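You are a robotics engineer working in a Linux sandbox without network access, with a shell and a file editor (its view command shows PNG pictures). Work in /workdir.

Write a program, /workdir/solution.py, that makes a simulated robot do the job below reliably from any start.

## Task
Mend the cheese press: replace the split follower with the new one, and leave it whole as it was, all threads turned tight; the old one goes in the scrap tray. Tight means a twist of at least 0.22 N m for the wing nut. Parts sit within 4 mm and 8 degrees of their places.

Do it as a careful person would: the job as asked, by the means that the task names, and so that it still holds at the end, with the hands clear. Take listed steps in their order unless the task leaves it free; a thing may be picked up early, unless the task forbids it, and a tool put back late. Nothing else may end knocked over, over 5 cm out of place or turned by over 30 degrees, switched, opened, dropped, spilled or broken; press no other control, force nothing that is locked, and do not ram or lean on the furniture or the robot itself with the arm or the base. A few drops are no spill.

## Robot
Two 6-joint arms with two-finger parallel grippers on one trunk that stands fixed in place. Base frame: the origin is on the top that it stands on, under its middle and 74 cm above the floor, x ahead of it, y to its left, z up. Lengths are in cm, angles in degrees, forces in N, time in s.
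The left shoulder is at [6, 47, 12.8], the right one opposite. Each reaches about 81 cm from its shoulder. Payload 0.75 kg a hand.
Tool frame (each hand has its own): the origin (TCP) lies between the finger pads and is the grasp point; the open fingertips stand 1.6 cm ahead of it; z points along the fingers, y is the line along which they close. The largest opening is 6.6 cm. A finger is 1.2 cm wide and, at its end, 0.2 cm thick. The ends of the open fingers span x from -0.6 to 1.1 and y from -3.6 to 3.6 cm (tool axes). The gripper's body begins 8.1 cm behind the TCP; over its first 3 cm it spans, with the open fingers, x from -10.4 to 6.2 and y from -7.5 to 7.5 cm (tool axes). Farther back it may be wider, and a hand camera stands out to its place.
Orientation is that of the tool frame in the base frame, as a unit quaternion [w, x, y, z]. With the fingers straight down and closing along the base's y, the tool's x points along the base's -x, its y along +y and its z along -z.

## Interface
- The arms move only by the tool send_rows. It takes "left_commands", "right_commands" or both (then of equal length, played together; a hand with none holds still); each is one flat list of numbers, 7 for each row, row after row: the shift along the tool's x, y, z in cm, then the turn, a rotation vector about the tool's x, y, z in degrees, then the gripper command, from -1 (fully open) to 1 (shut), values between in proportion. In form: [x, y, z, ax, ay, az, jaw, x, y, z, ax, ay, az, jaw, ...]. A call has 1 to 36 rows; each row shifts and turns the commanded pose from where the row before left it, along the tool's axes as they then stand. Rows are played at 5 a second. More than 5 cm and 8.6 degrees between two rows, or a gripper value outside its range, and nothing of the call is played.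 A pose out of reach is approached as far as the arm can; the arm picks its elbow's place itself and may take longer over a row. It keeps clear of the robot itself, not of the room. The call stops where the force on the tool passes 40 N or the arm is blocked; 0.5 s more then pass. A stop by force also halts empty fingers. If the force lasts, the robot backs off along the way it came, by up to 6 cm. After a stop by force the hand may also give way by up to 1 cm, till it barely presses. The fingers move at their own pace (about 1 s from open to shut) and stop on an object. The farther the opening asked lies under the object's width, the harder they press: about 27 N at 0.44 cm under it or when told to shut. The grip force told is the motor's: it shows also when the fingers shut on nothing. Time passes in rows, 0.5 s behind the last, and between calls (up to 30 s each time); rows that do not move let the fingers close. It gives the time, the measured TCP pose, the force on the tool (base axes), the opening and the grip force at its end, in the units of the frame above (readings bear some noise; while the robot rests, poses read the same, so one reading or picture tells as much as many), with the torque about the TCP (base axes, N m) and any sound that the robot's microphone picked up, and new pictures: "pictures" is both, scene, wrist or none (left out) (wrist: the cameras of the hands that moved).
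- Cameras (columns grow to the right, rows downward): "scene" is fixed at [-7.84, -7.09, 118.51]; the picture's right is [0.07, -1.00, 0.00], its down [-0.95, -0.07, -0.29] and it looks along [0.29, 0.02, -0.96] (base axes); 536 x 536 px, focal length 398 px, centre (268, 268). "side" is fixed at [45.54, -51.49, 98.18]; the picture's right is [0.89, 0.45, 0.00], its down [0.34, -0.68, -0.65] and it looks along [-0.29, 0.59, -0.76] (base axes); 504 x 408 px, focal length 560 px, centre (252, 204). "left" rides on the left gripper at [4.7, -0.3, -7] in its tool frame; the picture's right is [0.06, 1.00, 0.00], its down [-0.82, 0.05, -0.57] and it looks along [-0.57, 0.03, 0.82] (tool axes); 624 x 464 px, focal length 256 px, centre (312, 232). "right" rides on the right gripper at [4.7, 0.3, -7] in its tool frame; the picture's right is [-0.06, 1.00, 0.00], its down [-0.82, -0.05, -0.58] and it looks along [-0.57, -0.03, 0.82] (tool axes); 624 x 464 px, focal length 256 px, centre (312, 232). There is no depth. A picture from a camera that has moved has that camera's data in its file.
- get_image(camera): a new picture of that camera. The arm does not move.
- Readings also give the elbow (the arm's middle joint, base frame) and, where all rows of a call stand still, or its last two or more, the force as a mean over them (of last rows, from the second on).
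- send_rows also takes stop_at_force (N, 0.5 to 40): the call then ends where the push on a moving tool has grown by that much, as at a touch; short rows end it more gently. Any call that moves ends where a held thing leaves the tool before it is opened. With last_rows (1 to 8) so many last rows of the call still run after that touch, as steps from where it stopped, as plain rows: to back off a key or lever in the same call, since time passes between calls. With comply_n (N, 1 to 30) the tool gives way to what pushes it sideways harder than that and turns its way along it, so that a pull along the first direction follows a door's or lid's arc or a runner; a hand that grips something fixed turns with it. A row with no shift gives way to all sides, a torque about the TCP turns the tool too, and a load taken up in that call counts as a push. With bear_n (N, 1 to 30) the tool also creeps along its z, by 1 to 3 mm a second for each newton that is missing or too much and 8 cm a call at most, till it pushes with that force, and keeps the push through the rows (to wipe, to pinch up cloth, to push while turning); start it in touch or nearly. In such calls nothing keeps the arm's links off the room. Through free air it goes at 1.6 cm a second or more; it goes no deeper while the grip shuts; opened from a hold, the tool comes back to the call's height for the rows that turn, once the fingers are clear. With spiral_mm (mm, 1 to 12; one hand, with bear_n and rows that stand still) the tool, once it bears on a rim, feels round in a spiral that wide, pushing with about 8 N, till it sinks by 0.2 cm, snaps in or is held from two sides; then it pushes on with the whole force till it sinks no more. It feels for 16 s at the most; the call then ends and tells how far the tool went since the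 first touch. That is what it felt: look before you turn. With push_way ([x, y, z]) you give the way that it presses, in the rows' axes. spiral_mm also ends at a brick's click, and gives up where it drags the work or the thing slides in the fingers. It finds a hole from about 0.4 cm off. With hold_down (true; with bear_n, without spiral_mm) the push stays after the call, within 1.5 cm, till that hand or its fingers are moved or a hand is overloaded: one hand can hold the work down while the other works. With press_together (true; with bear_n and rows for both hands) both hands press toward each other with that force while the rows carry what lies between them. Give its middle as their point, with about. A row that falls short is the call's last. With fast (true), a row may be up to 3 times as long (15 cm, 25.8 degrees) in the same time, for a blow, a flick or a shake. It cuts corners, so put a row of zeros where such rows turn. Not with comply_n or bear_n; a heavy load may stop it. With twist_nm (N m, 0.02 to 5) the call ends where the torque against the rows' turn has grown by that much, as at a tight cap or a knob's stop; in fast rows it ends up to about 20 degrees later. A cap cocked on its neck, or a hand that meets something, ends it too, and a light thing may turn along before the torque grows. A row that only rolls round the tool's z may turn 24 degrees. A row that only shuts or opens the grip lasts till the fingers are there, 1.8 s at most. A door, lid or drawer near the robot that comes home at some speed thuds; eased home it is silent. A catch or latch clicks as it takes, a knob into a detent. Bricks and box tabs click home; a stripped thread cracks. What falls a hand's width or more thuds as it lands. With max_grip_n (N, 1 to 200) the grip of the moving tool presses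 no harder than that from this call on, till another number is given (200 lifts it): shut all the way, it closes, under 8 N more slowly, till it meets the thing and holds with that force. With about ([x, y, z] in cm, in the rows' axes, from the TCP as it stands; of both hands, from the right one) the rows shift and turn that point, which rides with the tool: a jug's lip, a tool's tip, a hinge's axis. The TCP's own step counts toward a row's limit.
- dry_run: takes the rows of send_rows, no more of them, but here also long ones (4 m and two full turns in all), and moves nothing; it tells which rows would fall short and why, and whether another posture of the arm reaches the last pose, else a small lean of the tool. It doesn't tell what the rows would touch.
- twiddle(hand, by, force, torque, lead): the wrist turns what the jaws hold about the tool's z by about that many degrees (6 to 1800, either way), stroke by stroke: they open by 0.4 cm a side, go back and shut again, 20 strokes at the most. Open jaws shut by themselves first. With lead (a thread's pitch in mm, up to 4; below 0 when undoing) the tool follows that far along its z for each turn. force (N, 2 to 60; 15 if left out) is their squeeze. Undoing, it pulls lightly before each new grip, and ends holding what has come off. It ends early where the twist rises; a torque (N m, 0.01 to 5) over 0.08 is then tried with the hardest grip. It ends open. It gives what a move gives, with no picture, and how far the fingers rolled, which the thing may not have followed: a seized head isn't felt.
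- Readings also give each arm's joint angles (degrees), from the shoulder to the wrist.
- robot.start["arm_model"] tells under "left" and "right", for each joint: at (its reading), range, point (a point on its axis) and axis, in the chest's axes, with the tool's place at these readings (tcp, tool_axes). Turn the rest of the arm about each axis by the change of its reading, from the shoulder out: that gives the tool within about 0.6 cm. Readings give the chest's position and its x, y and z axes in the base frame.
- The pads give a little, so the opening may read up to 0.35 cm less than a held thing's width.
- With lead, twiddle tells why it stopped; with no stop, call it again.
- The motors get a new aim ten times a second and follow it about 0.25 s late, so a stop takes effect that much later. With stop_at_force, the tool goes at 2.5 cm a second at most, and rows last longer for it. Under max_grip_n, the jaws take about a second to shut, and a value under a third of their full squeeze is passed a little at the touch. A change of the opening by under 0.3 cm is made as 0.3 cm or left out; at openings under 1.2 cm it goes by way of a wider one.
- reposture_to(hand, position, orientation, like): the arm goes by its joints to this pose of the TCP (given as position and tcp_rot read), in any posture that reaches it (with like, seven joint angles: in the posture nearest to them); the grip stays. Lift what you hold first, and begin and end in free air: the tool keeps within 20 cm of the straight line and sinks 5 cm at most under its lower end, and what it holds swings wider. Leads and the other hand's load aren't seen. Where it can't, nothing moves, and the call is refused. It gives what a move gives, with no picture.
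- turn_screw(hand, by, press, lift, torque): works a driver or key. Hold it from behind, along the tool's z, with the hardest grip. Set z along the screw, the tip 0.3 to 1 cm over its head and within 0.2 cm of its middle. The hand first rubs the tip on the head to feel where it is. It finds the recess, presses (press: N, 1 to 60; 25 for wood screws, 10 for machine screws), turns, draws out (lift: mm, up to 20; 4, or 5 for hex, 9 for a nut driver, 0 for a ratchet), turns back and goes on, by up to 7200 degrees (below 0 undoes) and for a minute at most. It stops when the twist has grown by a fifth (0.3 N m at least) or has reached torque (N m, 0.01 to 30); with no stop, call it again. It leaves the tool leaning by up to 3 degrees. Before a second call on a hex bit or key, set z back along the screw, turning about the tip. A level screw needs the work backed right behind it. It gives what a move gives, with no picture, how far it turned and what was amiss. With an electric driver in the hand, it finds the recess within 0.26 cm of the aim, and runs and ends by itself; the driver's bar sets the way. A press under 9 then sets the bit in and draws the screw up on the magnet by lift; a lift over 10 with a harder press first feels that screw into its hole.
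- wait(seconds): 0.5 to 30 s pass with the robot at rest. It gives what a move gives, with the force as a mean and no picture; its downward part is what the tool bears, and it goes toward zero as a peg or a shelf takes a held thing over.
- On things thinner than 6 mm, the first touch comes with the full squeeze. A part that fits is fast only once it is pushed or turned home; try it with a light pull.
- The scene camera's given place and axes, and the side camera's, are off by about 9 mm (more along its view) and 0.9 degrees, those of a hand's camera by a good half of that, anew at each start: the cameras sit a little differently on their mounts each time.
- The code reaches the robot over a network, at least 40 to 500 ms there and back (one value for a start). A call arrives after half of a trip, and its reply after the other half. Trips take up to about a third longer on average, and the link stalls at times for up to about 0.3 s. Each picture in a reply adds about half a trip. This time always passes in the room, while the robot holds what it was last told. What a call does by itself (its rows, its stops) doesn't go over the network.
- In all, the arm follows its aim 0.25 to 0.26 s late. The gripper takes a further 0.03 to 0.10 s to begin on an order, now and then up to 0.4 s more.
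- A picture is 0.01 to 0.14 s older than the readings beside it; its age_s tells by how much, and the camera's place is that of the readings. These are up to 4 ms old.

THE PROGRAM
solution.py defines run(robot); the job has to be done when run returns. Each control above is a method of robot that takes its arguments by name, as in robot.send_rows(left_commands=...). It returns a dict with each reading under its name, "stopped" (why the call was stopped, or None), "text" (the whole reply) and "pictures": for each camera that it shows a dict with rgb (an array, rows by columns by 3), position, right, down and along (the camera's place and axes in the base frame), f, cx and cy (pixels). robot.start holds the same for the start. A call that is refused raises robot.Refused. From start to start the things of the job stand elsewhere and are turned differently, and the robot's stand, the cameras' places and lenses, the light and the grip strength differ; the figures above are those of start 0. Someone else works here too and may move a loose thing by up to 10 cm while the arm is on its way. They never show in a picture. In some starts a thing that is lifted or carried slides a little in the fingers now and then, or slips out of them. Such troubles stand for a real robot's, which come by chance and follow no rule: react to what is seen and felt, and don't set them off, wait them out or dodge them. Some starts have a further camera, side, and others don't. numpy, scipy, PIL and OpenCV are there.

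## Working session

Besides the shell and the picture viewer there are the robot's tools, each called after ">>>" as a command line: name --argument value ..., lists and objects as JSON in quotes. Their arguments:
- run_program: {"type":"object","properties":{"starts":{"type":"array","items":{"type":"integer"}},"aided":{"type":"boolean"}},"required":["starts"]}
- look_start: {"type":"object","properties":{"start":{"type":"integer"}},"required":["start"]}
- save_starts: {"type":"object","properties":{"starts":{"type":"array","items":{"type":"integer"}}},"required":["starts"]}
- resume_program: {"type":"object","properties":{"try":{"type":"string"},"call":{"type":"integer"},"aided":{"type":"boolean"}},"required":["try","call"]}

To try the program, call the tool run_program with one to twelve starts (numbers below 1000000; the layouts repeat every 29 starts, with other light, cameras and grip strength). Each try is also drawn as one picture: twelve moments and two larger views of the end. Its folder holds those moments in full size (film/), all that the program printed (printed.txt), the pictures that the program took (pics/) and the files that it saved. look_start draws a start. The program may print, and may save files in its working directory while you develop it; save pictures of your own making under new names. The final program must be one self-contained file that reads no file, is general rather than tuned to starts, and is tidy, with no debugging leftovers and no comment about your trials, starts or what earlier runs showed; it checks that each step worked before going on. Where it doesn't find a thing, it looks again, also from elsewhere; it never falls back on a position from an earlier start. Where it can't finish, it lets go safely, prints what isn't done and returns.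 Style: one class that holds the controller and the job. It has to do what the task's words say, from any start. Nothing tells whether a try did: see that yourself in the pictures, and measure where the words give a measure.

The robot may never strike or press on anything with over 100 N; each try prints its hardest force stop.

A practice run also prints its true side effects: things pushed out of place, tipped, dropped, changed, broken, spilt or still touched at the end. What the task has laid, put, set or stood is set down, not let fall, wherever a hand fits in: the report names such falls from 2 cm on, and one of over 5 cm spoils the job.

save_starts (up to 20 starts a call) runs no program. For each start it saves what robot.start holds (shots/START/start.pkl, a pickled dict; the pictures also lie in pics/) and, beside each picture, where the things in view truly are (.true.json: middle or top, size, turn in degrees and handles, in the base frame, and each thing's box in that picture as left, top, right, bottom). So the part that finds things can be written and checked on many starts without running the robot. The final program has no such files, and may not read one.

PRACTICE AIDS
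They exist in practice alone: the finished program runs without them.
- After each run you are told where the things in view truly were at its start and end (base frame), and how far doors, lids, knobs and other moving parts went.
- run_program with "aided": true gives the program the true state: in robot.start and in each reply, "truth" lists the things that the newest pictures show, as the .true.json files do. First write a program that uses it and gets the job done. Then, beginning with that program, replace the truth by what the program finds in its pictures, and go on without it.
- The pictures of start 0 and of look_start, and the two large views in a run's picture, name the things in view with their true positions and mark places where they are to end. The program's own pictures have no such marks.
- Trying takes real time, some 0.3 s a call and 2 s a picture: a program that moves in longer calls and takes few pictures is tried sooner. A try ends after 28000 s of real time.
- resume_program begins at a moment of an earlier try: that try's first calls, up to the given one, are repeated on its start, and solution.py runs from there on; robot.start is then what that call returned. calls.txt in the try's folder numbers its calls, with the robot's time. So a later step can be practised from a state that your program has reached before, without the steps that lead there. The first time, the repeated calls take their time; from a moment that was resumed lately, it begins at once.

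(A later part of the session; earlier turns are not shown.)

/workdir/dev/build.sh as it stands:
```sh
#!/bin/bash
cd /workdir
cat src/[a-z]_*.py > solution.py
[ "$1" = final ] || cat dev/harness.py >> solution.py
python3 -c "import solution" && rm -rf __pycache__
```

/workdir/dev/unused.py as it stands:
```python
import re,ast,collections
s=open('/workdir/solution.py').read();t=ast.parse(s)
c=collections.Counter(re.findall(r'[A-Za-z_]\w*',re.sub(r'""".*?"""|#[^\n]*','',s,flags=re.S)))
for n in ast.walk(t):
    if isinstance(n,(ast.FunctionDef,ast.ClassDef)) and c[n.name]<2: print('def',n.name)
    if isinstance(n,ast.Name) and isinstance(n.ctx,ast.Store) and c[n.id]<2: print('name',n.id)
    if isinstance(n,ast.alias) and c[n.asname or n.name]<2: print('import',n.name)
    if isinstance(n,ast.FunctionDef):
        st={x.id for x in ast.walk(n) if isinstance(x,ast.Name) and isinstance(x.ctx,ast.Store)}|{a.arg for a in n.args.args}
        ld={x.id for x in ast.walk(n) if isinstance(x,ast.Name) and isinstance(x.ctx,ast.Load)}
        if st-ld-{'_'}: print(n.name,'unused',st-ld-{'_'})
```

```bash
cd /workdir; cat src/e_move.py
```

```text
    # ---------------------------------------------------------------- moving

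    def held(self, hand):
        return next((name for name in PARTS if self.nodes[name].parent == hand), None)

    def send(self, hand, moves, **options):
        """Plays rows of shift and turn with the present grip. Returns why they were stopped, or None."""
        self.hand, arm, stopped = hand, self.arms[hand], None
        rows = [[*move, arm.jaw] for move in moves]
        while rows and not stopped:
            commands, rows = np.ravel(rows[:36]).tolist(), rows[36:]
            stopped = self.read(self.robot.send_rows(**{hand + "_commands": commands}, **options))["stopped"]
        if stopped:
            arm.lag = np.zeros(6)
        name = self.held(hand)
        if name and arm.opening < min(PARTS[name].width, PARTS[name].height) - 0.9:
            self.drop(name)
            raise Setback(f"the {name} slipped out of the fingers")
        return stopped

    def drop(self, name):
        """Guesses where a part that left the fingers has fallen: into its seat, or else on the table."""
        pose, local = self.pose(name), inv(self.pose("base")) @ self.pose(name)
        if norm((local[:3, 3] - self.seat(name))[:2]) < 12:
            self.place(name, "base", upright(self.seat(name), yaw_of(local)), spread((0.1, 0.1, 0.01), 0.1))
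        else:
            self.place(name, None, upright(pose[:3, 3] * (1, 1, 0), yaw_of(pose)), spread(1, 10))
        self.lost.add(name)
        self.fallen.add(name)

    def grip(self, hand, opening):
        arm = self.arms[hand]
        jaw = 1 - 2 * opening / FULL_OPENING
        if jaw != arm.jaw:
            arm.jaw = jaw
            self.send(hand, np.zeros((2, 6)))

    def wrist(self, hand):
        """How far the hand is rolled from the middle of its range, counter-clockwise from above."""
        arm = self.arms[hand]
        return to_polar(arm.shoulder, self.forward(hand, arm.angles)[0])[3]

    def roll(self, hand, angle, pace=22.5, **options):
        """Turns the hand about its fingers, counter-clockwise from above."""
        angle = np.clip(self.wrist(hand) + angle, -ROLL_LIMIT, ROLL_LIMIT) - self.wrist(hand)
        count = int(abs(angle) / pace) + 1
        return self.send(hand, [(0, 0, 0, 0, 0, -angle / count)] * count, **options)

    def follow(self, hand, poses):
        """Leads the tool through these poses. Until it is there, each joint's aim runs ahead by
        what friction holds it back."""
        arm = self.arms[hand]
        stiction = STICTION * [1, norm((poses[-1][:3, 3] - arm.shoulder)[:2]) / 38, 1, 1, 1, 1]
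        angles, lead = arm.angles, np.clip(arm.lag, -stiction, stiction) / 2
        aims = [angles + lead]
        for pose in poses:
            goal = self.inverse(hand, pose @ inv(self.nodes[hand].local), angles + arm.errors) - arm.errors
            angles, lead = goal, np.clip(lead + 8 * (goal - angles), -stiction, stiction)
            aims.append(angles + lead)
        arm.lag = angles - arm.angles
        aims = [self.forward(hand, aim)[0] for aim in (*aims, aims[-1], angles)]
        moves = [inv(a) @ b for a, b in zip(aims, aims[1:])]
        moves = np.array([np.r_[move[:3, 3], turn_of(move) / DEG] for move in moves])
        pieces = 1 + np.maximum(norm(moves[:, :3], axis=1) // 4.8, norm(moves[:, 3:], axis=1) // 8.4).astype(int)
        return self.send(hand, np.repeat(moves / pieces[:, None], pieces, axis=0))

    def path(self, hand, corners, pace):
        """Poses `pace` apart through these polar corners."""
        way = []
        for a, b in zip(corners, corners[1:]):
            radius, azimuth, height, roll, *tilt = b - a
            length = norm([radius, azimuth * DEG * max(a[0], b[0]), height])
            swing = abs(azimuth) * np.sin(max(norm(a[4:]), norm(b[4:])) * DEG)
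            count = int(max(length / pace, (norm([azimuth + roll, *tilt]) + swing) / 7)) + 1
            way += list(np.linspace(a, b, count + 1)[1:])
        return [from_polar(self.arms[hand].shoulder, self.within_reach(hand, polar)) for polar in way]

    def within_reach(self, hand, polar):
        """A polar pose, leaning no farther than the wrist bends and no higher than the arm reaches."""
        shoulder, polar = self.arms[hand].shoulder, np.r_[polar[:5], min(polar[5], 42 - polar[2])]
        wrist = carry(from_polar(shoulder, polar), (0, 0, -HAND_LENGTH)) - shoulder
        highest = np.sqrt(max((WRIST_REACH + 0.3) ** 2 - wrist[:2] @ wrist[:2], 100))
        return polar - [0, 0, shortfall(highest, wrist[2]), 0, 0, 0]

    def move(self, hand, goal, pace=2.5):
        shoulder = self.arms[hand].shoulder
        corners = [to_polar(shoulder, self.pose(hand)), to_polar(shoulder, goal)]
        return self.follow(hand, self.path(hand, corners, pace))

    def rise(self, hand, height, pace=2.5):
        self.move(hand, raised(self.pose(hand), height), pace)

    def lower(self, hand, goal):
        """Sinks to a goal, or until the load rests, in short steps that are each steered anew."""
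        start = (self.pose(hand) - goal)[2, 3]
        for height in np.linspace(start, 0, int(max(start, 0) + 1.9))[1:]:
            self.move(hand, raised(goal, height), 0.35)
            if (self.pose(hand) - goal)[2, 3] > height + 0.5 or self.arms[hand].force[2] > CONTACT_FORCE:
                return

    def settle(self, hand, goal, tolerance, lever=3.0):
        """Moves in free air until the fingertips, and points `lever` to either side of them, are
        within `tolerance` of their goal (in height, within 0.15)."""
        points = FINGERTIP + lattice((-lever, lever), [0], [0])
        for _ in range(9):
            gaps = carry(goal, points) - carry(self.pose(hand), points)
            if norm(gaps[:, :2], axis=1).max() < tolerance and abs(gaps[:, 2]).max() < 0.15:
                return
            if self.move(hand, goal, 1.5) or self.arms[hand].force[2] > CONTACT_FORCE:
                break
        if abs(self.position(hand) - goal[:3, 3]).max() > tolerance + 0.25:
            raise Setback(f"the {hand} hand met something")

    def travel(self, hand, goal):
        """Goes up, across and down, by the shortest way that keeps hand and load clear."""
        shoulder, name = self.arms[hand].shoulder, self.held(hand)
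        room, pace = self.room(name), 2.5 if name else 3.2
        points = FINGERTIP + lattice([0], (-3.5, 0, 3.5), [0])
        if name:
            points = np.vstack([points, carry(self.nodes[name].local, self.footprint(name))])
        start, end = to_polar(shoulder, self.pose(hand)), to_polar(shoulder, goal)
        ways = []
        for height, radius in itertools.product(np.arange(max(start[2], end[2]), 38, 3), (np.inf, 42, 30)):
            a, b = (np.r_[polar[:2], height, polar[3:]] for polar in (start, end))
            drawn_in = [np.r_[radius, polar[1:]] for polar in (a, b) if polar[0] > radius]
            corners = [self.within_reach(hand, polar) for polar in (a, *drawn_in, b)]
            poses = self.path(hand, corners, pace)
            gaps = self.clearance(hand, np.array(poses), room, points)
            ways.append(((shortfall(gaps, 4) ** 3).sum() + (len(poses) + height) / 10, corners))
        corners = min(ways, key=first)[1] if ways else []
        stopped = self.follow(hand, self.path(hand, [start, *corners, self.within_reach(hand, end)], pace))
        if stopped or norm((self.pose(hand) - goal)[:2, 3]) > 2.5:
            raise Setback(f"the {hand} hand was held up on its way")

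    def rest(self, hand):
        goal = rigid(self.arms[hand].shoulder + REST) @ FINGERS_DOWN
        if norm((self.pose(hand) - goal)[:3, 3]) > 4:
            self.travel(hand, goal)

    def reach(self, hand, goal):
        """Travels once the other hand is out of the way."""
        self.rest(HANDS[hand == "left"])
        self.travel(hand, goal)
```

```bash
cd /workdir; cat src/f_job.py
```

```text
    # --------------------------------------------------------------- finding

    def calibrate_camera(self, hand):
        """Finds how a hand's camera sits on its mount, from the fingers in its picture."""
        self.grip(hand, FULL_OPENING)
        for turn, enough in ((0, 0.85), (60, 0.8), (-120, SURE)):  # each turn brings another background
            self.rest(hand)
            self.roll(hand, turn)
            view, before, matches = self.picture(hand), self.snapshot(), []
            shifts = lattice(steps(1.8, 0.1), steps(1.8, 0.1), [0]) @ self.pose(view.eye)[:3, :3].T
            for depth in steps(3, 0.5):
                self.nodes[view.eye].local = self.nodes[view.eye].local @ rigid((0, 0, depth))
                self.lock_on(view, [hand], [rigid(shift) for shift in shifts])
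                matches.append((self.fit(view, [hand])[hand], self.snapshot()))
                self.restore(before)
            share, model = max(matches, key=first)
            if share > enough:
                self.restore(model)
                return
        raise Unfinished(f"the {hand} hand's camera doesn't show its fingers")

    def calibrate_arm(self, hand, name):
        """Finds an arm's joint errors by looking at a known thing from two sides. Returns these looks."""
        turns, looks = lattice(steps(10, 0.8), steps(10, 0.8), steps(6, 3)) * DEG, []
        for _, pose in self.vantages(self.position(name), hands=[hand]):
            self.reach(hand, pose)
            view, before = self.picture(hand), self.snapshot()
            eye = self.pose(view.eye)
            self.lock_on(view, list(SOLIDS), [eye @ rigid(turn=turn) @ inv(eye) for turn in turns])
            if self.fit(view)[name] < SURE:
                self.restore(before)
            else:
                looks.append((view, self.snapshot()))
            if len(looks) == 2:
                break
        if not looks:
            self.lost.add(name)
            raise Setback(f"the {hand} hand's camera doesn't show the {name}")
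        return looks

    def look_for(self, name, hand, pose, point, extent):
        """The best match for a lost thing as seen from a pose: where it was, or else near a point."""
        self.grip(hand, FULL_OPENING)
        with suppress(Setback):  # a look from short of that pose will do
            self.reach(hand, pose)
        self.loosen(hand + " arm", JOINT_ERROR / 8)
        view = self.picture(hand)
        elsewhere = self.find(view, name, point, extent)
        if name in self.fallen and self.nodes[name].parent is None:
            return elsewhere
        nearby = self.search_nearby(view, name)
        return nearby if nearby.share > max(FOUND, elsewhere.share - 0.15) else elsewhere

    def seek(self, name):
        """Looks for a thing round its last place, then all over the table. Checks each glimpse from close by."""
        if self.nodes[name].parent == "base":
            self.seek("base")
        here, close = self.position(name), CLOSE_UP if name in PARTS else OVERVIEW
        areas = [(here, 13, close, 4), (here, 20, OVERVIEW, 2)]
        areas += [(middle, 17, OVERVIEW, 2) for middle in sorted(AREAS, key=lambda middle: norm(middle - here[:2]))]
        for point, extent, height, sides in areas:
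            for vantage in self.vantages(point, height)[:sides]:
                glimpse = self.look_for(name, *vantage, point, extent)
                for closer in self.vantages(glimpse.point, close)[:2] if glimpse.share > SEEN else []:
                    match = self.look_for(name, *closer, glimpse.point, 5)
                    doubt = 0.1 * min(len(self.missed_at(match.point)), 2)
                    if match.share > FOUND and match.share + glimpse.share > SURE + SEEN + doubt:
                        self.restore(match.model)
                        self.reorient(closer[0], name)
                        self.lost.discard(name)
                        return
        raise Unfinished(f"the {name} can't be found")

    def survey(self):
        """Finds the press, the tray and the new follower, calibrates the arms and maps the table."""
        for hand in HANDS:
            self.insist(self.calibrate_camera, hand)
        view = self.picture("scene")
        for name, seat in SEATS.items():
            if name != "new follower":
                play = spread((0.06, 0.06, 0.02), (0.05, 0.05, 5 if name in NUTS else 0.3))
                self.place(name, "base", rigid(seat), play)
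        for name in ("base", "tray", "new follower"):
            self.place(name, None, rigid((22, 22, 0)), spread(1, 1))
            match = self.find(view, name, (5, 0), 44)
            if match.share > FOUND:
                self.restore(match.model)
            else:
                self.insist(self.seek, name)
        hands = sorted(HANDS, key=lambda hand: norm(self.position("base") - self.arms[hand].shoulder))
        looks = self.insist(self.calibrate_arm, hands[0], "base") + self.insist(self.calibrate_arm, hands[1], "tray")
        self.insist(self.rest, hands[1])
        self.chart([(self.picture(camera), self.snapshot()) for camera in ("scene", *HANDS)] + looks)
        self.reserve()

    def reserve(self):
        """Keeps room on the table for the big parts before the small ones are put down."""
        before = self.snapshot()
        for name in (*NUTS, "bar", "block"):
            self.nodes[name].solids = []
        self.route("split follower", "tray")
        self.restore(before)
        self.route("bar", "table")

    # ------------------------------------------------------------- wing nuts

    def seat(self, name):
        """A part's place on the press."""
        return np.add(SEATS[name], (0, 0, THREAD_PITCH * np.clip(self.turns.get(name, 0), 0, THREAD_TURNS)))

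    def heading(self, hand):
        return yaw_of(self.pose(hand) @ FINGERS_DOWN)

    def over_nut(self, nut, heading):
        """The tool's pose for turning a nut: its roll axis lies along the stud."""
        tips = 0.6 - 0.025 * np.clip(self.turns[nut], 0, THREAD_TURNS)
        return stance(carry(self.pose("base"), self.seat(nut) + (0, 0, tips)), heading) @ rigid((FINGERTIP[0], 0, 0))

    def straddle(self, nut, way):
        """Sets open fingers on both sides of a nut's hub, ready to turn it this way.
        Returns the hand and the heading at which its strokes end."""
        hand, middle = self.window(nut)
        self.grip(hand, FULL_OPENING)
        self.reach(hand, raised(self.over_nut(nut, middle), 4.5))
        self.sight(hand, "base", nut)
        turn = np.clip(wrap(yaw_of(self.pose(nut)) - middle + way * 20, 180) - way * 20, -90, 90)
        self.roll(hand, turn)
        self.sight(hand, "base", nut)
        self.settle(hand, raised(self.over_nut(nut, middle + turn), 1.2), 0.3)
        self.sight(hand, "base", nut)
        self.settle(hand, self.over_nut(nut, middle + turn), 0.08)
        return hand, middle + way * 90

    def stroke(self, hand, nut, way, end, angle):
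        """Grips a nut and turns it by `angle`, or up to the heading `end`. Returns whether it came tight."""
        hub = (0, 0, FINGERTIP[2])
        self.grip(hand, 0)
        if not 1.35 < self.arms[hand].opening < 2.4:
            raise Setback(f"the fingers missed the hub of the {nut}")
        start, point = self.wrist(hand), carry(self.pose(hand), hub)
        angle = min(angle, wrap(way * (end - self.heading(hand)) - 90) + 90)
        torque, pace = (JAM_TORQUE, 22.5) if way > 0 else (TIGHT_TORQUE, 22.5 if self.turns[nut] > 0.9 else 7)
        tight = self.roll(hand, way * angle, pace, twist_nm=torque)
        if tight:
            tight = self.roll(hand, start + way * (angle + 8) - self.wrist(hand), 3, twist_nm=torque)
        turned = self.wrist(hand) - start
        self.turns[nut] += turned / 360
        if abs(turned) > 150:  # the hand has swung round the stud, which shows where that is
            shift = (point + carry(self.pose(hand), hub)) / 2 - carry(self.pose("base"), SEATS[nut])
            self.nodes["base"].local = rigid(shift * (0.6, 0.6, 0)) @ self.pose("base")
        yaw = self.heading(hand) - way * 14 - yaw_of(self.pose("base"))
        self.place(nut, "base", upright(self.seat(nut), yaw), spread((0.02, 0.02, 0.03), (0.1, 0.1, 12)))
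        self.grip(hand, FULL_OPENING)
        return bool(tight)

    def wind_back(self, hand, nut, way, end):
        """Rolls the open fingers back round a nut for the next stroke."""
        self.settle(hand, self.over_nut(nut, self.heading(hand)), 0.5)
        if self.roll(hand, wrap(end - way * 90 - self.heading(hand)) - way * 90, twist_nm=0.3):
            raise Setback(f"the fingers caught beside the {nut}")
        self.settle(hand, self.over_nut(nut, self.heading(hand)), 0.12)

    def turn_nut(self, nut, way, turns):
        """Undoes a nut (way 1) or does it up (-1), in half-turn strokes, until it is so many turns
        backed off. Returns whether it came tight first."""
        hand, end = self.straddle(nut, way)
        for _ in range(4 * int(THREAD_TURNS)):
            tight = self.stroke(hand, nut, way, end, 360 * max(way * (turns - self.turns[nut]), 0))
            if tight or way * (turns - self.turns[nut]) < 0.05:
                self.rise(hand, 4)
                self.sight(hand, "base", nut)
                return tight
            self.wind_back(hand, nut, way, end)
        raise Setback(f"the {nut} doesn't turn")

    def remove_nut(self, nut):
        if self.nodes[nut].parent == "base" and nut not in self.fallen:
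            self.turns[nut] = min(self.turns[nut], THREAD_TURNS - 0.6)
            if self.turn_nut(nut, 1, THREAD_TURNS + 0.4):
                raise Setback(f"the {nut} jams")
        self.bring(nut, "table")
        self.turns[nut] = THREAD_TURNS

    def run_down(self, nut, turns=-0.03):
        """Turns a nut down to the bar. Returns whether it came tight there."""
        tight = self.turn_nut(nut, -1, turns)
        if tight and self.turns[nut] > 1:
            raise Setback(f"the {nut} binds before it is down")
        return tight

    def tighten(self, nut):
        if not self.run_down(nut, min(self.turns[nut], 0) - 1.5):
            raise Setback(f"the {nut} doesn't come tight")

    # -------------------------------------------------------------- carrying

    def take(self, name, plan):
        """Grips a part as planned and lifts it clear."""
        part, node, hand = PARTS[name], self.nodes[name], plan.hold.hand
        grasp, toppled = partial(self.grasp, name, plan.hold), self.toppled(name)
        self.misses.append(grasp())
        self.grip(hand, part.opening)
        self.reach(hand, raised(grasp(), 7))
        self.sight(hand, name)
        if self.reorient(hand, name):
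            raise Setback(f"the {name} lies the other way round")
        if self.move(hand, raised(grasp(), part.height - part.tips + (2.2 if toppled else 0.7))):
            raise Setback(f"the {hand} hand met something")
        self.sight(hand, name)
        self.lost |= self.fallen & {name}  # if the fingers miss it, it may not lie as it seemed to
        self.settle(hand, grasp(), 0.1)
        self.grip(hand, 0)
        if abs(self.arms[hand].opening - (min(part.width, part.height) if toppled else part.width)) > 0.6:
            raise Setback(f"the fingers missed the {name}")
        self.misses.clear()
        self.loosen(name, spread((0.12, 0.15, 0.01), (0.1, 0.1, 40 / part.length)))
        self.sight(hand, name)
        plan.local = plan.local @ self.tipping(name, plan.hold)
        origin, start = SimpleNamespace(final=False, parent=node.parent, local=node.local), self.pose(hand)
        self.targets = [plan, plan, origin]
        self.fallen.discard(name)
        self.hand_on(name, hand, spread(0.06, 1.5))
        if origin.parent == "base":
            self.rise(hand, part.entry + 1.5 - self.position(name)[2], 0.5)
            if "base" in self.recognise(self.picture(hand), ["base", name]) or self.position(name)[2] < part.entry:
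                self.lower(hand, start)
                self.hand_on(name, "base", spread(0.3, 5))
                raise Setback(f"the {name} doesn't come off")
        else:
            self.rise(hand, 2, 0.5)

    def carrying(self, name, parent, local, height):
        """The tool's pose that has the held part at a height over this pose, and the fingertips no lower."""
        place = raised(self.pose(parent) @ local, height)
        pose, floor = place @ inv(self.nodes[name].local), place[2, 3] if parent else height
        return raised(pose, shortfall(carry(pose, FINGERTIP)[2], floor + 0.1))

    def insert(self, name, local):
        """Starts the held part into the press. Where it catches, tries a little to each side."""
        part, hand = PARTS[name], self.nodes[name].parent
        goal, entry = partial(self.carrying, name, "base", local), part.entry - local[2, 3]
        self.reach(hand, self.beside(hand, goal(entry + 1.8)))
        self.sight(hand, name, "base")
        self.settle(hand, goal(entry + 0.7), 0.12)
        self.sight(hand, name)
        for x, y in ((0, 0), (0.15, 0), (-0.15, 0), (0, 0.15), (0, -0.15), (0.3, 0), (-0.3, 0)):
            self.settle(hand, goal(entry + 0.3) @ rigid((x, y, 0)), 0.06, 10 if name == "bar" else 1)
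            self.lower(hand, goal(entry - 0.6) @ rigid((x, y, 0)))
            self.sight(hand, name)
            if carry(self.pose(name), self.footprint(name))[:, 2].max() < part.entry - 0.15:
                return
        raise Setback(f"the {name} doesn't go into the press")

    def put(self, name, parent, local):
        """Sets the held part down at a pose on the press, in the tray or on the table, and lets go."""
        part, hand, goal = PARTS[name], self.nodes[name].parent, partial(self.carrying, name, parent, local)
        if parent == "base":
            self.insert(name, local)
        else:
            self.reach(hand, goal(3.5))
            self.sight(hand, name, parent or name)
        unguided = parent == "base" and part.round  # no stud centres these parts
        for play in (0.13, 0.2, TOLERANCE):
            if unguided:
                self.lower(hand, goal(0.4))
                self.settle(hand, goal(0.4), 0.08, 1)
            self.lower(hand, goal(-0.1))
            self.sight(hand, name)
            if self.sits(name, parent, local, play if unguided else TOLERANCE):
                break
        else:
            raise Setback(f"the {name} doesn't go down into its place")
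        self.hand_on(name, parent, spread(0.15, 2))
        self.assume(name, local, spread((10, 10, 0.05), (0.2, 0.2, 90)))
        self.grip(hand, part.opening)
        self.rise(hand, part.height - part.tips + 2, 1.5)
        if tilt_of(local) > 5:  # it tips over from there
            self.drop(name)
            self.seek(name)
        else:
            self.sight(hand, name)

    def sits(self, name, parent, local, play):
        """Whether a part is down and level at this pose; on the press, no more than `play` aside."""
        gap = inv(self.pose(parent) @ local) @ self.pose(name)
        aside, above = (play, TOLERANCE) if parent == "base" else (2, 0.6)
        return norm(gap[:2, 3]) < aside and gap[2, 3] < above and tilt_of(gap) < 10

    def bring(self, name, goal):
        """Takes a part from wherever it is to its goal, in as many stages as that needs."""
        for _ in range(ATTEMPTS):
            if self.nodes[name].parent not in HANDS:
                plan = self.route(name, goal)
                if not plan:
                    break
                self.take(name, plan)
            target, self.targets = self.targets[0], self.targets[1:] or self.targets
            self.put(name, target.parent, target.local)
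            self.spots.pop(name, None)
            if target.final:
                return
        raise Unfinished(f"the {name} can't be brought to the {goal}")

    # --------------------------------------------------------------- the job

    def back_off(self):
        if not self.held(self.hand):
            self.grip(self.hand, FULL_OPENING)
        self.rise(self.hand, 4, 1)

    def insist(self, step, *arguments):
        """Carries out a step. After a setback, backs off, finds what is lost and has another go."""
        trouble = None
        for _ in range(ATTEMPTS):
            try:
                if trouble:
                    self.back_off()
                    for name in [] if self.held(self.hand) else sorted(self.lost):
                        self.seek(name)
                return step(*arguments)
            except Setback as setback:
                trouble = str(setback)
                print(f"Setback: {trouble}.")
        raise Unfinished(trouble)

    def inspect(self):
        """Looks the press over, and takes the hands away."""
        names = ("new follower", "block", "bar", *NUTS)
        for hand, pose in self.vantages(self.position("base"))[:1]:
            self.reach(hand, pose)
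            self.sight(hand, "base", "bar")
        for hand in HANDS:
            self.rest(hand)
        for name in names:
            if not self.sits(name, "base", rigid(SEATS[name]), TOLERANCE):
                raise Unfinished(f"the {name} isn't in its place")

    def let_go(self):
        """Lowers whatever is held until it rests, opens the fingers and takes the hands away."""
        hand, name = self.hand, self.held(self.hand)
        with suppress(Setback):
            if name:
                self.lower(hand, raised(self.pose(hand), -carry(self.pose(name), self.footprint(name))[:, 2].min()))
                self.hand_on(name, None, spread(0.15, 2))
        with suppress(Setback):
            self.back_off()
            self.rest(hand)

    def mend(self):
        tasks = [
            ("find the press, the tray and the new follower", self.survey),
            *((f"take off the {nut}", self.remove_nut, nut) for nut in NUTS),
            *((f"take off the {name}", self.bring, name, "table") for name in ("bar", "block")),
            ("put the split follower in the scrap tray", self.bring, "split follower", "tray"),
            *((f"fit the {name}", self.bring, name, "press") for name in ("new follower", "block", "bar", NUTS[0])),
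            ("run the first nut down", self.run_down, NUTS[0]),
            ("fit the second nut", self.bring, NUTS[1], "press"),
            *((f"tighten the {nut}", self.tighten, nut) for nut in reversed(NUTS)),
            ("make sure that the second nut is still tight", self.tighten, NUTS[1]),
            ("look the press over", self.inspect),
        ]
        for done, (_, step, *arguments) in enumerate(tasks):
            try:
                self.insist(step, *arguments)
            except (Unfinished, self.robot.Refused) as reason:
                print(f"Stopped, as {reason}. Not done: {'; '.join(task[0] for task in tasks[done:])}.")
                self.let_go()
                return
        print("The press is mended.")


def run(robot):
    PressMender(robot).mend()
```

```bash
cd /workdir; export OMP_NUM_THREADS=1; rm -rf src_bak_039; cp -r src src_bak_039; dev/build.sh final; python3 dev/unused.py; awk 'length>120' solution.py | wc -l; wc -l solution.py; tail -5 solution.py; grep -n "truth\|open(\|pickle\|import os" solution.py; cp solution.py dev/final_040.py
```

```text
def __init__
0
1544 solution.py
        print("The press is mended.")


def run(robot):
    PressMender(robot).mend()
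```

>>> run_program --starts '[2013,2014,2015,2016,2017,2018,2019,2020,2021,2022,2023,2024]' --aided false

```text
start 2013: the program ran to its end; ended at 1195 s after 600 calls; force stops 0; side effects: none; picture: runs/040_start2013/film.png
truly, at the start (base frame, cm): press base middle [19.0, -6.1, 9.3], turned -71.0 degrees; whey pan middle [19.0, -6.1, 3.8], turned -71.0 degrees; cheese mould middle [19.0, -6.1, 7.4], turned -71.0 degrees; new follower middle [1.8, 20.3, 1.6], turned 123.0 degrees; pusher block middle [19.0, -6.1, 12.7], turned -71.0 degrees; press bar middle [19.0, -6.1, 16.1], turned -71.0 degrees; wing nut middle [15.6, 3.3, 18.2], turned -71.0 degrees; wing nut middle [22.3, -15.5, 18.2], turned -71.0 degrees; split follower middle [19.0, -6.1, 10.5], turned -71.0 degrees; scrap top [21.0, 23.0, 0.4], turned -90.0 degrees; leaflet middle [46.5, 5.5, 13.3], turned -84.0 degrees; scrap tray middle [21.0, 23.0, 1.3], turned -90.0 degrees
truly, at the end (base frame, cm): press base middle [19.0, -6.1, 9.3], turned -71.0 degrees; whey pan middle [19.0, -6.1, 3.8], turned -71.0 degrees; cheese mould middle [19.0, -6.0, 7.4], turned -71.0 degrees; new follower middle [19.0, -6.0, 10.5], turned 138.0 degrees; pusher block middle [19.0, -6.0, 12.7], turned -60.0 degrees; press bar middle [19.1, -6.1, 16.1], turned -71.0 degrees; wing nut middle [15.7, 3.4, 18.2], turned 89.0 degrees; wing nut middle [22.3, -15.5, 18.2], turned 49.0 degrees; split follower middle [21.1, 23.0, 2.0], turned -28.0 degrees; scrap top [21.0, 23.0, 0.4], turned -90.0 degrees; scrap tray middle [21.0, 23.0, 1.3], turned -90.0 degrees
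The press is mended.

start 2014: the program ran to its end; ended at 1073 s after 603 calls; force stops 0; side effects: none; picture: runs/040_start2014/film.png
truly, at the start (base frame, cm): press base middle [10.7, 22.0, 9.3], turned 148.0 degrees; whey pan middle [10.7, 22.0, 3.8], turned 148.0 degrees; cheese mould middle [10.7, 22.0, 7.4], turned 148.0 degrees; new follower middle [16.8, -3.5, 1.6], turned -32.0 degrees; pusher block middle [10.7, 22.0, 12.7], turned 148.0 degrees; press bar middle [10.7, 22.0, 16.1], turned 148.0 degrees; wing nut middle [19.2, 16.6, 18.2], turned 148.0 degrees; wing nut middle [2.2, 27.3, 18.2], turned 148.0 degrees; split follower middle [10.7, 22.0, 10.5], turned 148.0 degrees; scrap top [9.0, -23.0, 0.4], turned 90.0 degrees
truly, at the end (base frame, cm): press base middle [10.7, 22.1, 9.3], turned 148.0 degrees; whey pan middle [10.7, 22.1, 3.8], turned 148.0 degrees; cheese mould middle [10.7, 22.1, 7.4], turned 148.0 degrees; new follower middle [10.7, 21.9, 10.5], turned -62.0 degrees; pusher block middle [10.8, 22.0, 12.7], turned 149.0 degrees; press bar middle [10.6, 22.0, 16.1], turned 148.0 degrees; wing nut middle [19.2, 16.8, 18.2], turned -70.0 degrees; wing nut middle [2.2, 27.4, 18.2], turned -178.0 degrees; split follower middle [8.9, -23.0, 2.0], turned -150.0 degrees; scrap top [9.0, -23.0, 0.4], turned 90.0 degrees; scrap tray middle [9.0, -23.0, 1.3], turned 90.0 degrees
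The press is mended.

start 2015: the program ran to its end; ended at 1252 s after 584 calls; force stops 0; side effects: none; picture: runs/040_start2015/film.png
truly, at the start (base frame, cm): press base middle [17.6, -7.7, 9.3], turned -96.0 degrees; whey pan middle [17.6, -7.7, 3.8], turned -96.0 degrees; cheese mould middle [17.6, -7.7, 7.4], turned -96.0 degrees; new follower middle [4.0, 25.2, 1.6], turned 31.0 degrees; pusher block middle [17.6, -7.7, 12.7], turned -96.0 degrees; press bar middle [17.6, -7.7, 16.1], turned -96.0 degrees; wing nut middle [18.5, 2.2, 18.2], turned -96.0 degrees; wing nut middle [16.6, -17.7, 18.2], turned -96.0 degrees; split follower middle [17.6, -7.7, 10.5], turned -96.0 degrees; scrap top [21.0, 23.0, 0.4], turned -90.0 degrees; leaflet middle [44.6, -2.9, 13.3], turned -84.0 degrees; scrap tray middle [21.0, 23.0, 1.3], turned -90.0 degrees
truly, at the end (base frame, cm): press base middle [17.6, -7.7, 9.3], turned -95.0 degrees; whey pan middle [17.6, -7.7, 3.8], turned -95.0 degrees; cheese mould middle [17.6, -7.7, 7.4], turned -95.0 degrees; new follower middle [17.6, -7.7, 10.5], turned 76.0 degrees; pusher block middle [17.6, -7.8, 12.7], turned -105.0 degrees; press bar middle [17.6, -7.6, 16.1], turned -95.0 degrees; wing nut middle [18.5, 2.3, 18.2], turned 111.0 degrees; wing nut middle [16.7, -17.7, 18.2], turned -32.0 degrees; split follower middle [20.9, 22.8, 2.0], turned -90.0 degrees; scrap top [21.0, 23.0, 0.4], turned -90.0 degrees; scrap tray middle [21.0, 23.0, 1.3], turned -90.0 degrees
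The press is mended.

start 2016: the program ran to its end; ended at 1304 s after 590 calls; force stops 0; side effects: none; picture: runs/040_start2016/film.png
truly, at the start (base frame, cm): press base middle [11.2, 22.1, 9.3], turned 158.0 degrees; whey pan middle [11.2, 22.1, 3.8], turned 158.0 degrees; cheese mould middle [11.2, 22.1, 7.4], turned 158.0 degrees; new follower middle [25.2, -22.9, 1.6], turned -75.0 degrees; pusher block middle [11.2, 22.1, 12.7], turned 158.0 degrees; press bar middle [11.2, 22.1, 16.1], turned 158.0 degrees; wing nut middle [20.5, 18.4, 18.2], turned 158.0 degrees; wing nut middle [2.0, 25.9, 18.2], turned 158.0 degrees; split follower middle [11.2, 22.1, 10.5], turned 158.0 degrees; scrap top [4.0, -18.0, 0.4], turned 90.0 degrees
truly, at the end (base frame, cm): press base middle [11.4, 22.3, 9.3], turned 159.0 degrees; whey pan middle [11.4, 22.3, 3.8], turned 159.0 degrees; cheese mould middle [11.4, 22.3, 7.4], turned 159.0 degrees; new follower middle [11.3, 22.3, 10.5], turned -90.0 degrees; pusher block middle [11.3, 22.4, 12.7], turned 151.0 degrees; press bar middle [11.5, 22.3, 16.1], turned 159.0 degrees; wing nut middle [20.7, 18.7, 18.2], turned -75.0 degrees; wing nut middle [2.0, 25.9, 18.2], turned 159.0 degrees; split follower middle [4.0, -18.8, 2.0], turned -149.0 degrees; scrap top [4.0, -18.0, 0.4], turned 90.0 degrees
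The press is mended.

start 2017: the program ran to its end; ended at 1094 s after 586 calls; force stops 0; side effects: none; picture: runs/040_start2017/film.png
truly, at the start (base frame, cm): press base middle [16.1, 21.6, 9.3], turned 80.0 degrees; whey pan middle [16.1, 21.6, 3.8], turned 80.0 degrees; cheese mould middle [16.1, 21.6, 7.4], turned 80.0 degrees; new follower middle [29.3, -25.3, 1.6], turned 151.0 degrees; pusher block middle [16.1, 21.6, 12.7], turned 80.0 degrees; press bar middle [16.1, 21.6, 16.1], turned 80.0 degrees; wing nut middle [14.4, 11.8, 18.2], turned 80.0 degrees; wing nut middle [17.8, 31.5, 18.2], turned 80.0 degrees; split follower middle [16.1, 21.6, 10.5], turned 80.0 degrees; scrap top [9.0, -23.0, 0.4], turned 90.0 degrees
truly, at the end (base frame, cm): press base middle [16.0, 21.7, 9.3], turned 80.0 degrees; whey pan middle [16.0, 21.7, 3.8], turned 80.0 degrees; cheese mould middle [16.0, 21.7, 7.4], turned 80.0 degrees; new follower middle [16.1, 21.8, 10.5], turned 96.0 degrees; pusher block middle [16.1, 21.7, 12.7], turned 93.0 degrees; press bar middle [16.0, 21.8, 16.1], turned 81.0 degrees; wing nut middle [14.3, 11.9, 18.2], turned -167.0 degrees; wing nut middle [17.7, 31.6, 18.2], turned 122.0 degrees; split follower middle [9.1, -23.8, 2.0], turned 149.0 degrees; scrap top [9.0, -23.0, 0.4], turned 90.0 degrees; scrap tray middle [9.0, -23.0, 1.3], turned 90.0 degrees
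The press is mended.

start 2018: the program ran to its end; ended at 1162 s after 574 calls; force stops 0; side effects: none; picture: runs/040_start2018/film.png
truly, at the start (base frame, cm): press base middle [19.6, 8.3, 9.3], turned 77.0 degrees; whey pan middle [19.6, 8.3, 3.8], turned 77.0 degrees; cheese mould middle [19.6, 8.3, 7.4], turned 77.0 degrees; new follower middle [25.0, -16.5, 1.6], turned 36.0 degrees; pusher block middle [19.6, 8.3, 12.7], turned 77.0 degrees; press bar middle [19.6, 8.3, 16.1], turned 77.0 degrees; wing nut middle [17.3, -1.4, 18.2], turned 77.0 degrees; wing nut middle [21.8, 18.0, 18.2], turned 77.0 degrees; split follower middle [19.6, 8.3, 10.5], turned 77.0 degrees; scrap top [4.0, -18.0, 0.4], turned 90.0 degrees
truly, at the end (base frame, cm): press base middle [19.5, 8.3, 9.3], turned 77.0 degrees; whey pan middle [19.5, 8.3, 3.8], turned 77.0 degrees; cheese mould middle [19.5, 8.3, 7.4], turned 77.0 degrees; new follower middle [19.5, 8.2, 10.5], turned 22.0 degrees; pusher block middle [19.4, 8.3, 12.7], turned 76.0 degrees; press bar middle [19.4, 8.2, 16.1], turned 77.0 degrees; wing nut middle [17.3, -1.4, 18.2], turned 134.0 degrees; wing nut middle [21.7, 18.1, 18.2], turned -67.0 degrees; split follower middle [4.0, -18.9, 2.0], turned 137.0 degrees; scrap top [4.0, -18.0, 0.4], turned 90.0 degrees
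The press is mended.

start 2019: the program ran to its end; ended at 1034 s after 572 calls; force stops 0; side effects: none; picture: runs/040_start2019/film.png
truly, at the start (base frame, cm): press base middle [22.8, 19.4, 9.3], turned 104.0 degrees; whey pan middle [22.8, 19.4, 3.8], turned 104.0 degrees; cheese mould middle [22.8, 19.4, 7.4], turned 104.0 degrees; new follower middle [26.9, -7.9, 1.6], turned 86.0 degrees; pusher block middle [22.8, 19.4, 12.7], turned 104.0 degrees; press bar middle [22.8, 19.4, 16.1], turned 104.0 degrees; wing nut middle [25.2, 9.7, 18.2], turned 104.0 degrees; wing nut middle [20.4, 29.1, 18.2], turned 104.0 degrees; split follower middle [22.8, 19.4, 10.5], turned 104.0 degrees; scrap top [9.0, -18.0, 0.4], turned 90.0 degrees
truly, at the end (base frame, cm): press base middle [22.7, 19.4, 9.3], turned 104.0 degrees; whey pan middle [22.8, 19.4, 3.8], turned 104.0 degrees; cheese mould middle [22.8, 19.4, 7.4], turned 104.0 degrees; new follower middle [22.8, 19.4, 10.5], turned 117.0 degrees; pusher block middle [22.8, 19.4, 12.7], turned 105.0 degrees; press bar middle [22.9, 19.3, 16.1], turned 104.0 degrees; wing nut middle [25.2, 9.7, 18.2], turned -51.0 degrees; wing nut middle [20.3, 29.1, 18.2], turned -92.0 degrees; split follower middle [9.1, -18.2, 2.0], turned 180.0 degrees; scrap top [9.0, -18.0, 0.4], turned 90.0 degrees
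The press is mended.

start 2020: the program ran to its end; ended at 1022 s after 587 calls; force stops 0; side effects: none; picture: runs/040_start2020/film.png
truly, at the start (base frame, cm): press base middle [9.9, 21.2, 9.3], turned 127.0 degrees; whey pan middle [9.9, 21.2, 3.8], turned 127.0 degrees; cheese mould middle [9.9, 21.2, 7.4], turned 127.0 degrees; new follower middle [23.7, -4.3, 1.6], turned -56.0 degrees; pusher block middle [9.9, 21.2, 12.7], turned 127.0 degrees; press bar middle [9.9, 21.2, 16.1], turned 127.0 degrees; wing nut middle [15.9, 13.2, 18.2], turned 127.0 degrees; wing nut middle [4.0, 29.2, 18.2], turned 127.0 degrees; split follower middle [9.9, 21.2, 10.5], turned 127.0 degrees; scrap top [4.0, -18.0, 0.4], turned 90.0 degrees
truly, at the end (base frame, cm): press base middle [10.0, 21.4, 9.3], turned 126.0 degrees; whey pan middle [10.0, 21.4, 3.8], turned 126.0 degrees; cheese mould middle [10.0, 21.3, 7.4], turned 126.0 degrees; new follower middle [9.9, 21.3, 10.5], turned 3.0 degrees; pusher block middle [9.9, 21.4, 12.7], turned 104.0 degrees; press bar middle [10.0, 21.5, 16.1], turned 126.0 degrees; wing nut middle [15.9, 13.3, 18.2], turned -73.0 degrees; wing nut middle [4.1, 29.4, 18.2], turned -119.0 degrees; split follower middle [4.8, -18.3, 2.0], turned -135.0 degrees; scrap top [4.0, -18.0, 0.4], turned 90.0 degrees
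The press is mended.

start 2021: the program ran to its end; ended at 1298 s after 612 calls; force stops 0; side effects: none; picture: runs/040_start2021/film.png
truly, at the start (base frame, cm): press base middle [15.8, 20.2, 9.3], turned 108.0 degrees; whey pan middle [15.8, 20.2, 3.8], turned 108.0 degrees; cheese mould middle [15.8, 20.2, 7.4], turned 108.0 degrees; new follower middle [20.1, -14.4, 1.6], turned -85.0 degrees; pusher block middle [15.8, 20.2, 12.7], turned 108.0 degrees; press bar middle [15.8, 20.2, 16.1], turned 108.0 degrees; wing nut middle [18.9, 10.7, 18.2], turned 108.0 degrees; wing nut middle [12.6, 29.7, 18.2], turned 108.0 degrees; split follower middle [15.8, 20.2, 10.5], turned 108.0 degrees; scrap top [4.0, -18.0, 0.4], turned 90.0 degrees
truly, at the end (base frame, cm): press base middle [15.8, 20.2, 9.3], turned 109.0 degrees; whey pan middle [15.8, 20.2, 3.8], turned 109.0 degrees; cheese mould middle [15.8, 20.2, 7.4], turned 109.0 degrees; new follower middle [15.8, 20.1, 10.5], turned -114.0 degrees; pusher block middle [15.7, 20.2, 12.7], turned 131.0 degrees; press bar middle [15.8, 20.1, 16.1], turned 109.0 degrees; wing nut middle [19.0, 10.7, 18.2], turned -78.0 degrees; wing nut middle [12.6, 29.7, 18.2], turned -125.0 degrees; split follower middle [5.1, -18.3, 2.0], turned 121.0 degrees; scrap top [4.0, -18.0, 0.4], turned 90.0 degrees
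The press is mended.

start 2022: the program ran to its end; ended at 1274 s after 607 calls; force stops 0; side effects: none; picture: runs/040_start2022/film.png
truly, at the start (base frame, cm): press base middle [6.8, 21.6, 9.3], turned 154.0 degrees; whey pan middle [6.8, 21.6, 3.8], turned 154.0 degrees; cheese mould middle [6.8, 21.6, 7.4], turned 154.0 degrees; new follower middle [22.1, -7.8, 1.6], turned -91.0 degrees; pusher block middle [6.8, 21.6, 12.7], turned 154.0 degrees; press bar middle [6.8, 21.6, 16.1], turned 154.0 degrees; wing nut middle [15.7, 17.2, 18.2], turned 154.0 degrees; wing nut middle [-2.2, 26.0, 18.2], turned 154.0 degrees; split follower middle [6.8, 21.6, 10.5], turned 154.0 degrees; scrap top [4.0, -18.0, 0.4], turned 90.0 degrees
truly, at the end (base frame, cm): press base middle [6.8, 21.9, 9.3], turned 154.0 degrees; whey pan middle [6.8, 21.9, 3.8], turned 154.0 degrees; cheese mould middle [6.8, 22.0, 7.4], turned 154.0 degrees; new follower middle [6.8, 22.0, 10.5], turned -75.0 degrees; pusher block middle [6.8, 21.9, 12.7], turned 165.0 degrees; press bar middle [6.8, 21.9, 16.1], turned 154.0 degrees; wing nut middle [15.8, 17.5, 18.2], turned -76.0 degrees; wing nut middle [-2.1, 26.3, 18.2], turned -67.0 degrees; split follower middle [4.1, -18.2, 2.0], turned -39.0 degrees; scrap top [4.0, -18.0, 0.4], turned 90.0 degrees
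Setback: the split follower slipped out of the fingers.
The press is mended.

start 2023: the program ran to its end; ended at 1088 s after 579 calls; force stops 0; side effects: none; picture: runs/040_start2023/film.png
truly, at the start (base frame, cm): press base middle [10.9, 26.2, 9.3], turned 32.0 degrees; whey pan middle [10.9, 26.2, 3.8], turned 32.0 degrees; cheese mould middle [10.9, 26.2, 7.4], turned 32.0 degrees; new follower middle [20.2, 4.0, 1.6], turned 87.0 degrees; pusher block middle [10.9, 26.2, 12.7], turned 32.0 degrees; press bar middle [10.9, 26.2, 16.1], turned 32.0 degrees; wing nut middle [2.5, 20.8, 18.2], turned 32.0 degrees; wing nut middle [19.4, 31.5, 18.2], turned 32.0 degrees; split follower middle [10.9, 26.2, 10.5], turned 32.0 degrees; scrap top [4.0, -18.0, 0.4], turned 90.0 degrees
truly, at the end (base frame, cm): press base middle [10.9, 26.3, 9.3], turned 32.0 degrees; whey pan middle [10.9, 26.3, 3.8], turned 32.0 degrees; cheese mould middle [10.9, 26.3, 7.4], turned 32.0 degrees; new follower middle [10.9, 26.2, 10.5], turned 42.0 degrees; pusher block middle [10.9, 26.2, 12.7], turned -73.0 degrees; press bar middle [10.9, 26.2, 16.1], turned 32.0 degrees; wing nut middle [2.5, 21.0, 18.2], turned 38.0 degrees; wing nut middle [19.4, 31.7, 18.2], turned 128.0 degrees; split follower middle [4.0, -18.2, 2.0], turned 89.0 degrees; scrap top [4.0, -18.0, 0.4], turned 90.0 degrees
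Setback: the block isn't seen where it should be.
The press is mended.

start 2024: the program ran to its end; ended at 1049 s after 574 calls; force stops 0; side effects: none; picture: runs/040_start2024/film.png
truly, at the start (base frame, cm): press base middle [6.3, 21.6, 9.3], turned 60.0 degrees; whey pan middle [6.3, 21.6, 3.8], turned 60.0 degrees; cheese mould middle [6.3, 21.6, 7.4], turned 60.0 degrees; new follower middle [17.1, -1.8, 1.6], turned 155.0 degrees; pusher block middle [6.3, 21.6, 12.7], turned 60.0 degrees; press bar middle [6.3, 21.6, 16.1], turned 60.0 degrees; wing nut middle [1.3, 13.0, 18.2], turned 60.0 degrees; wing nut middle [11.4, 30.3, 18.2], turned 60.0 degrees; split follower middle [6.3, 21.6, 10.5], turned 60.0 degrees; scrap top [4.0, -18.0, 0.4], turned 90.0 degrees
truly, at the end (base frame, cm): press base middle [6.3, 21.7, 9.3], turned 60.0 degrees; whey pan middle [6.3, 21.7, 3.8], turned 60.0 degrees; cheese mould middle [6.3, 21.7, 7.4], turned 60.0 degrees; new follower middle [6.2, 21.6, 10.5], turned 110.0 degrees; pusher block middle [6.3, 21.6, 12.7], turned 76.0 degrees; press bar middle [6.3, 21.7, 16.1], turned 60.0 degrees; wing nut middle [1.3, 13.1, 18.2], turned -179.0 degrees; wing nut middle [11.3, 30.4, 18.2], turned 108.0 degrees; split follower middle [4.6, -18.9, 2.0], turned 60.0 degrees; scrap top [4.0, -18.0, 0.4], turned 90.0 degrees
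The press is mended.
```

```bash
cd /workdir; cmp solution.py dev/final_040.py && echo same; for d in runs/040_*; do echo "$d: $(cat $d/printed.txt | tr '\n' '|')"; done; ls runs/040_start2022; grep -c . runs/040_start2022/calls.txt; tail -25 runs/040_start2022/calls.txt | cut -c1-220
```

```text
same
runs/040_start2013: The press is mended.|
runs/040_start2014: The press is mended.|
runs/040_start2015: The press is mended.|
runs/040_start2016: The press is mended.|
runs/040_start2017: The press is mended.|
runs/040_start2018: The press is mended.|
runs/040_start2019: The press is mended.|
runs/040_start2020: The press is mended.|
runs/040_start2021: The press is mended.|
runs/040_start2022: Setback: the split follower slipped out of the fingers.|The press is mended.|
runs/040_start2023: Setback: the block isn't seen where it should be.|The press is mended.|
runs/040_start2024: The press is mended.|
calls.txt
film
film.png
pics
printed.txt
solution.py
607
583 1227.2 s send_rows
584 1229.1 s send_rows
585 1232.5 s send_rows
586 1234.3 s send_rows
587 1236.3 s send_rows
588 1238.2 s send_rows
589 1238.6 s get_image
590 1243.4 s send_rows
591 1243.8 s get_image
592 1245.5 s send_rows
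593 1245.9 s get_image
594 1248.3 s send_rows
595 1249.8 s send_rows
596 1250.2 s get_image
597 1252.2 s send_rows
598 1253.7 s send_rows
599 1255.7 s send_rows
600 1258.5 s send_rows
601 1260.1 s send_rows
602 1262.0 s send_rows
603 1263.7 s send_rows
604 1264.1 s get_image
605 1267.8 s send_rows
606 1268.2 s get_image
607 1273.8 s send_rows
```

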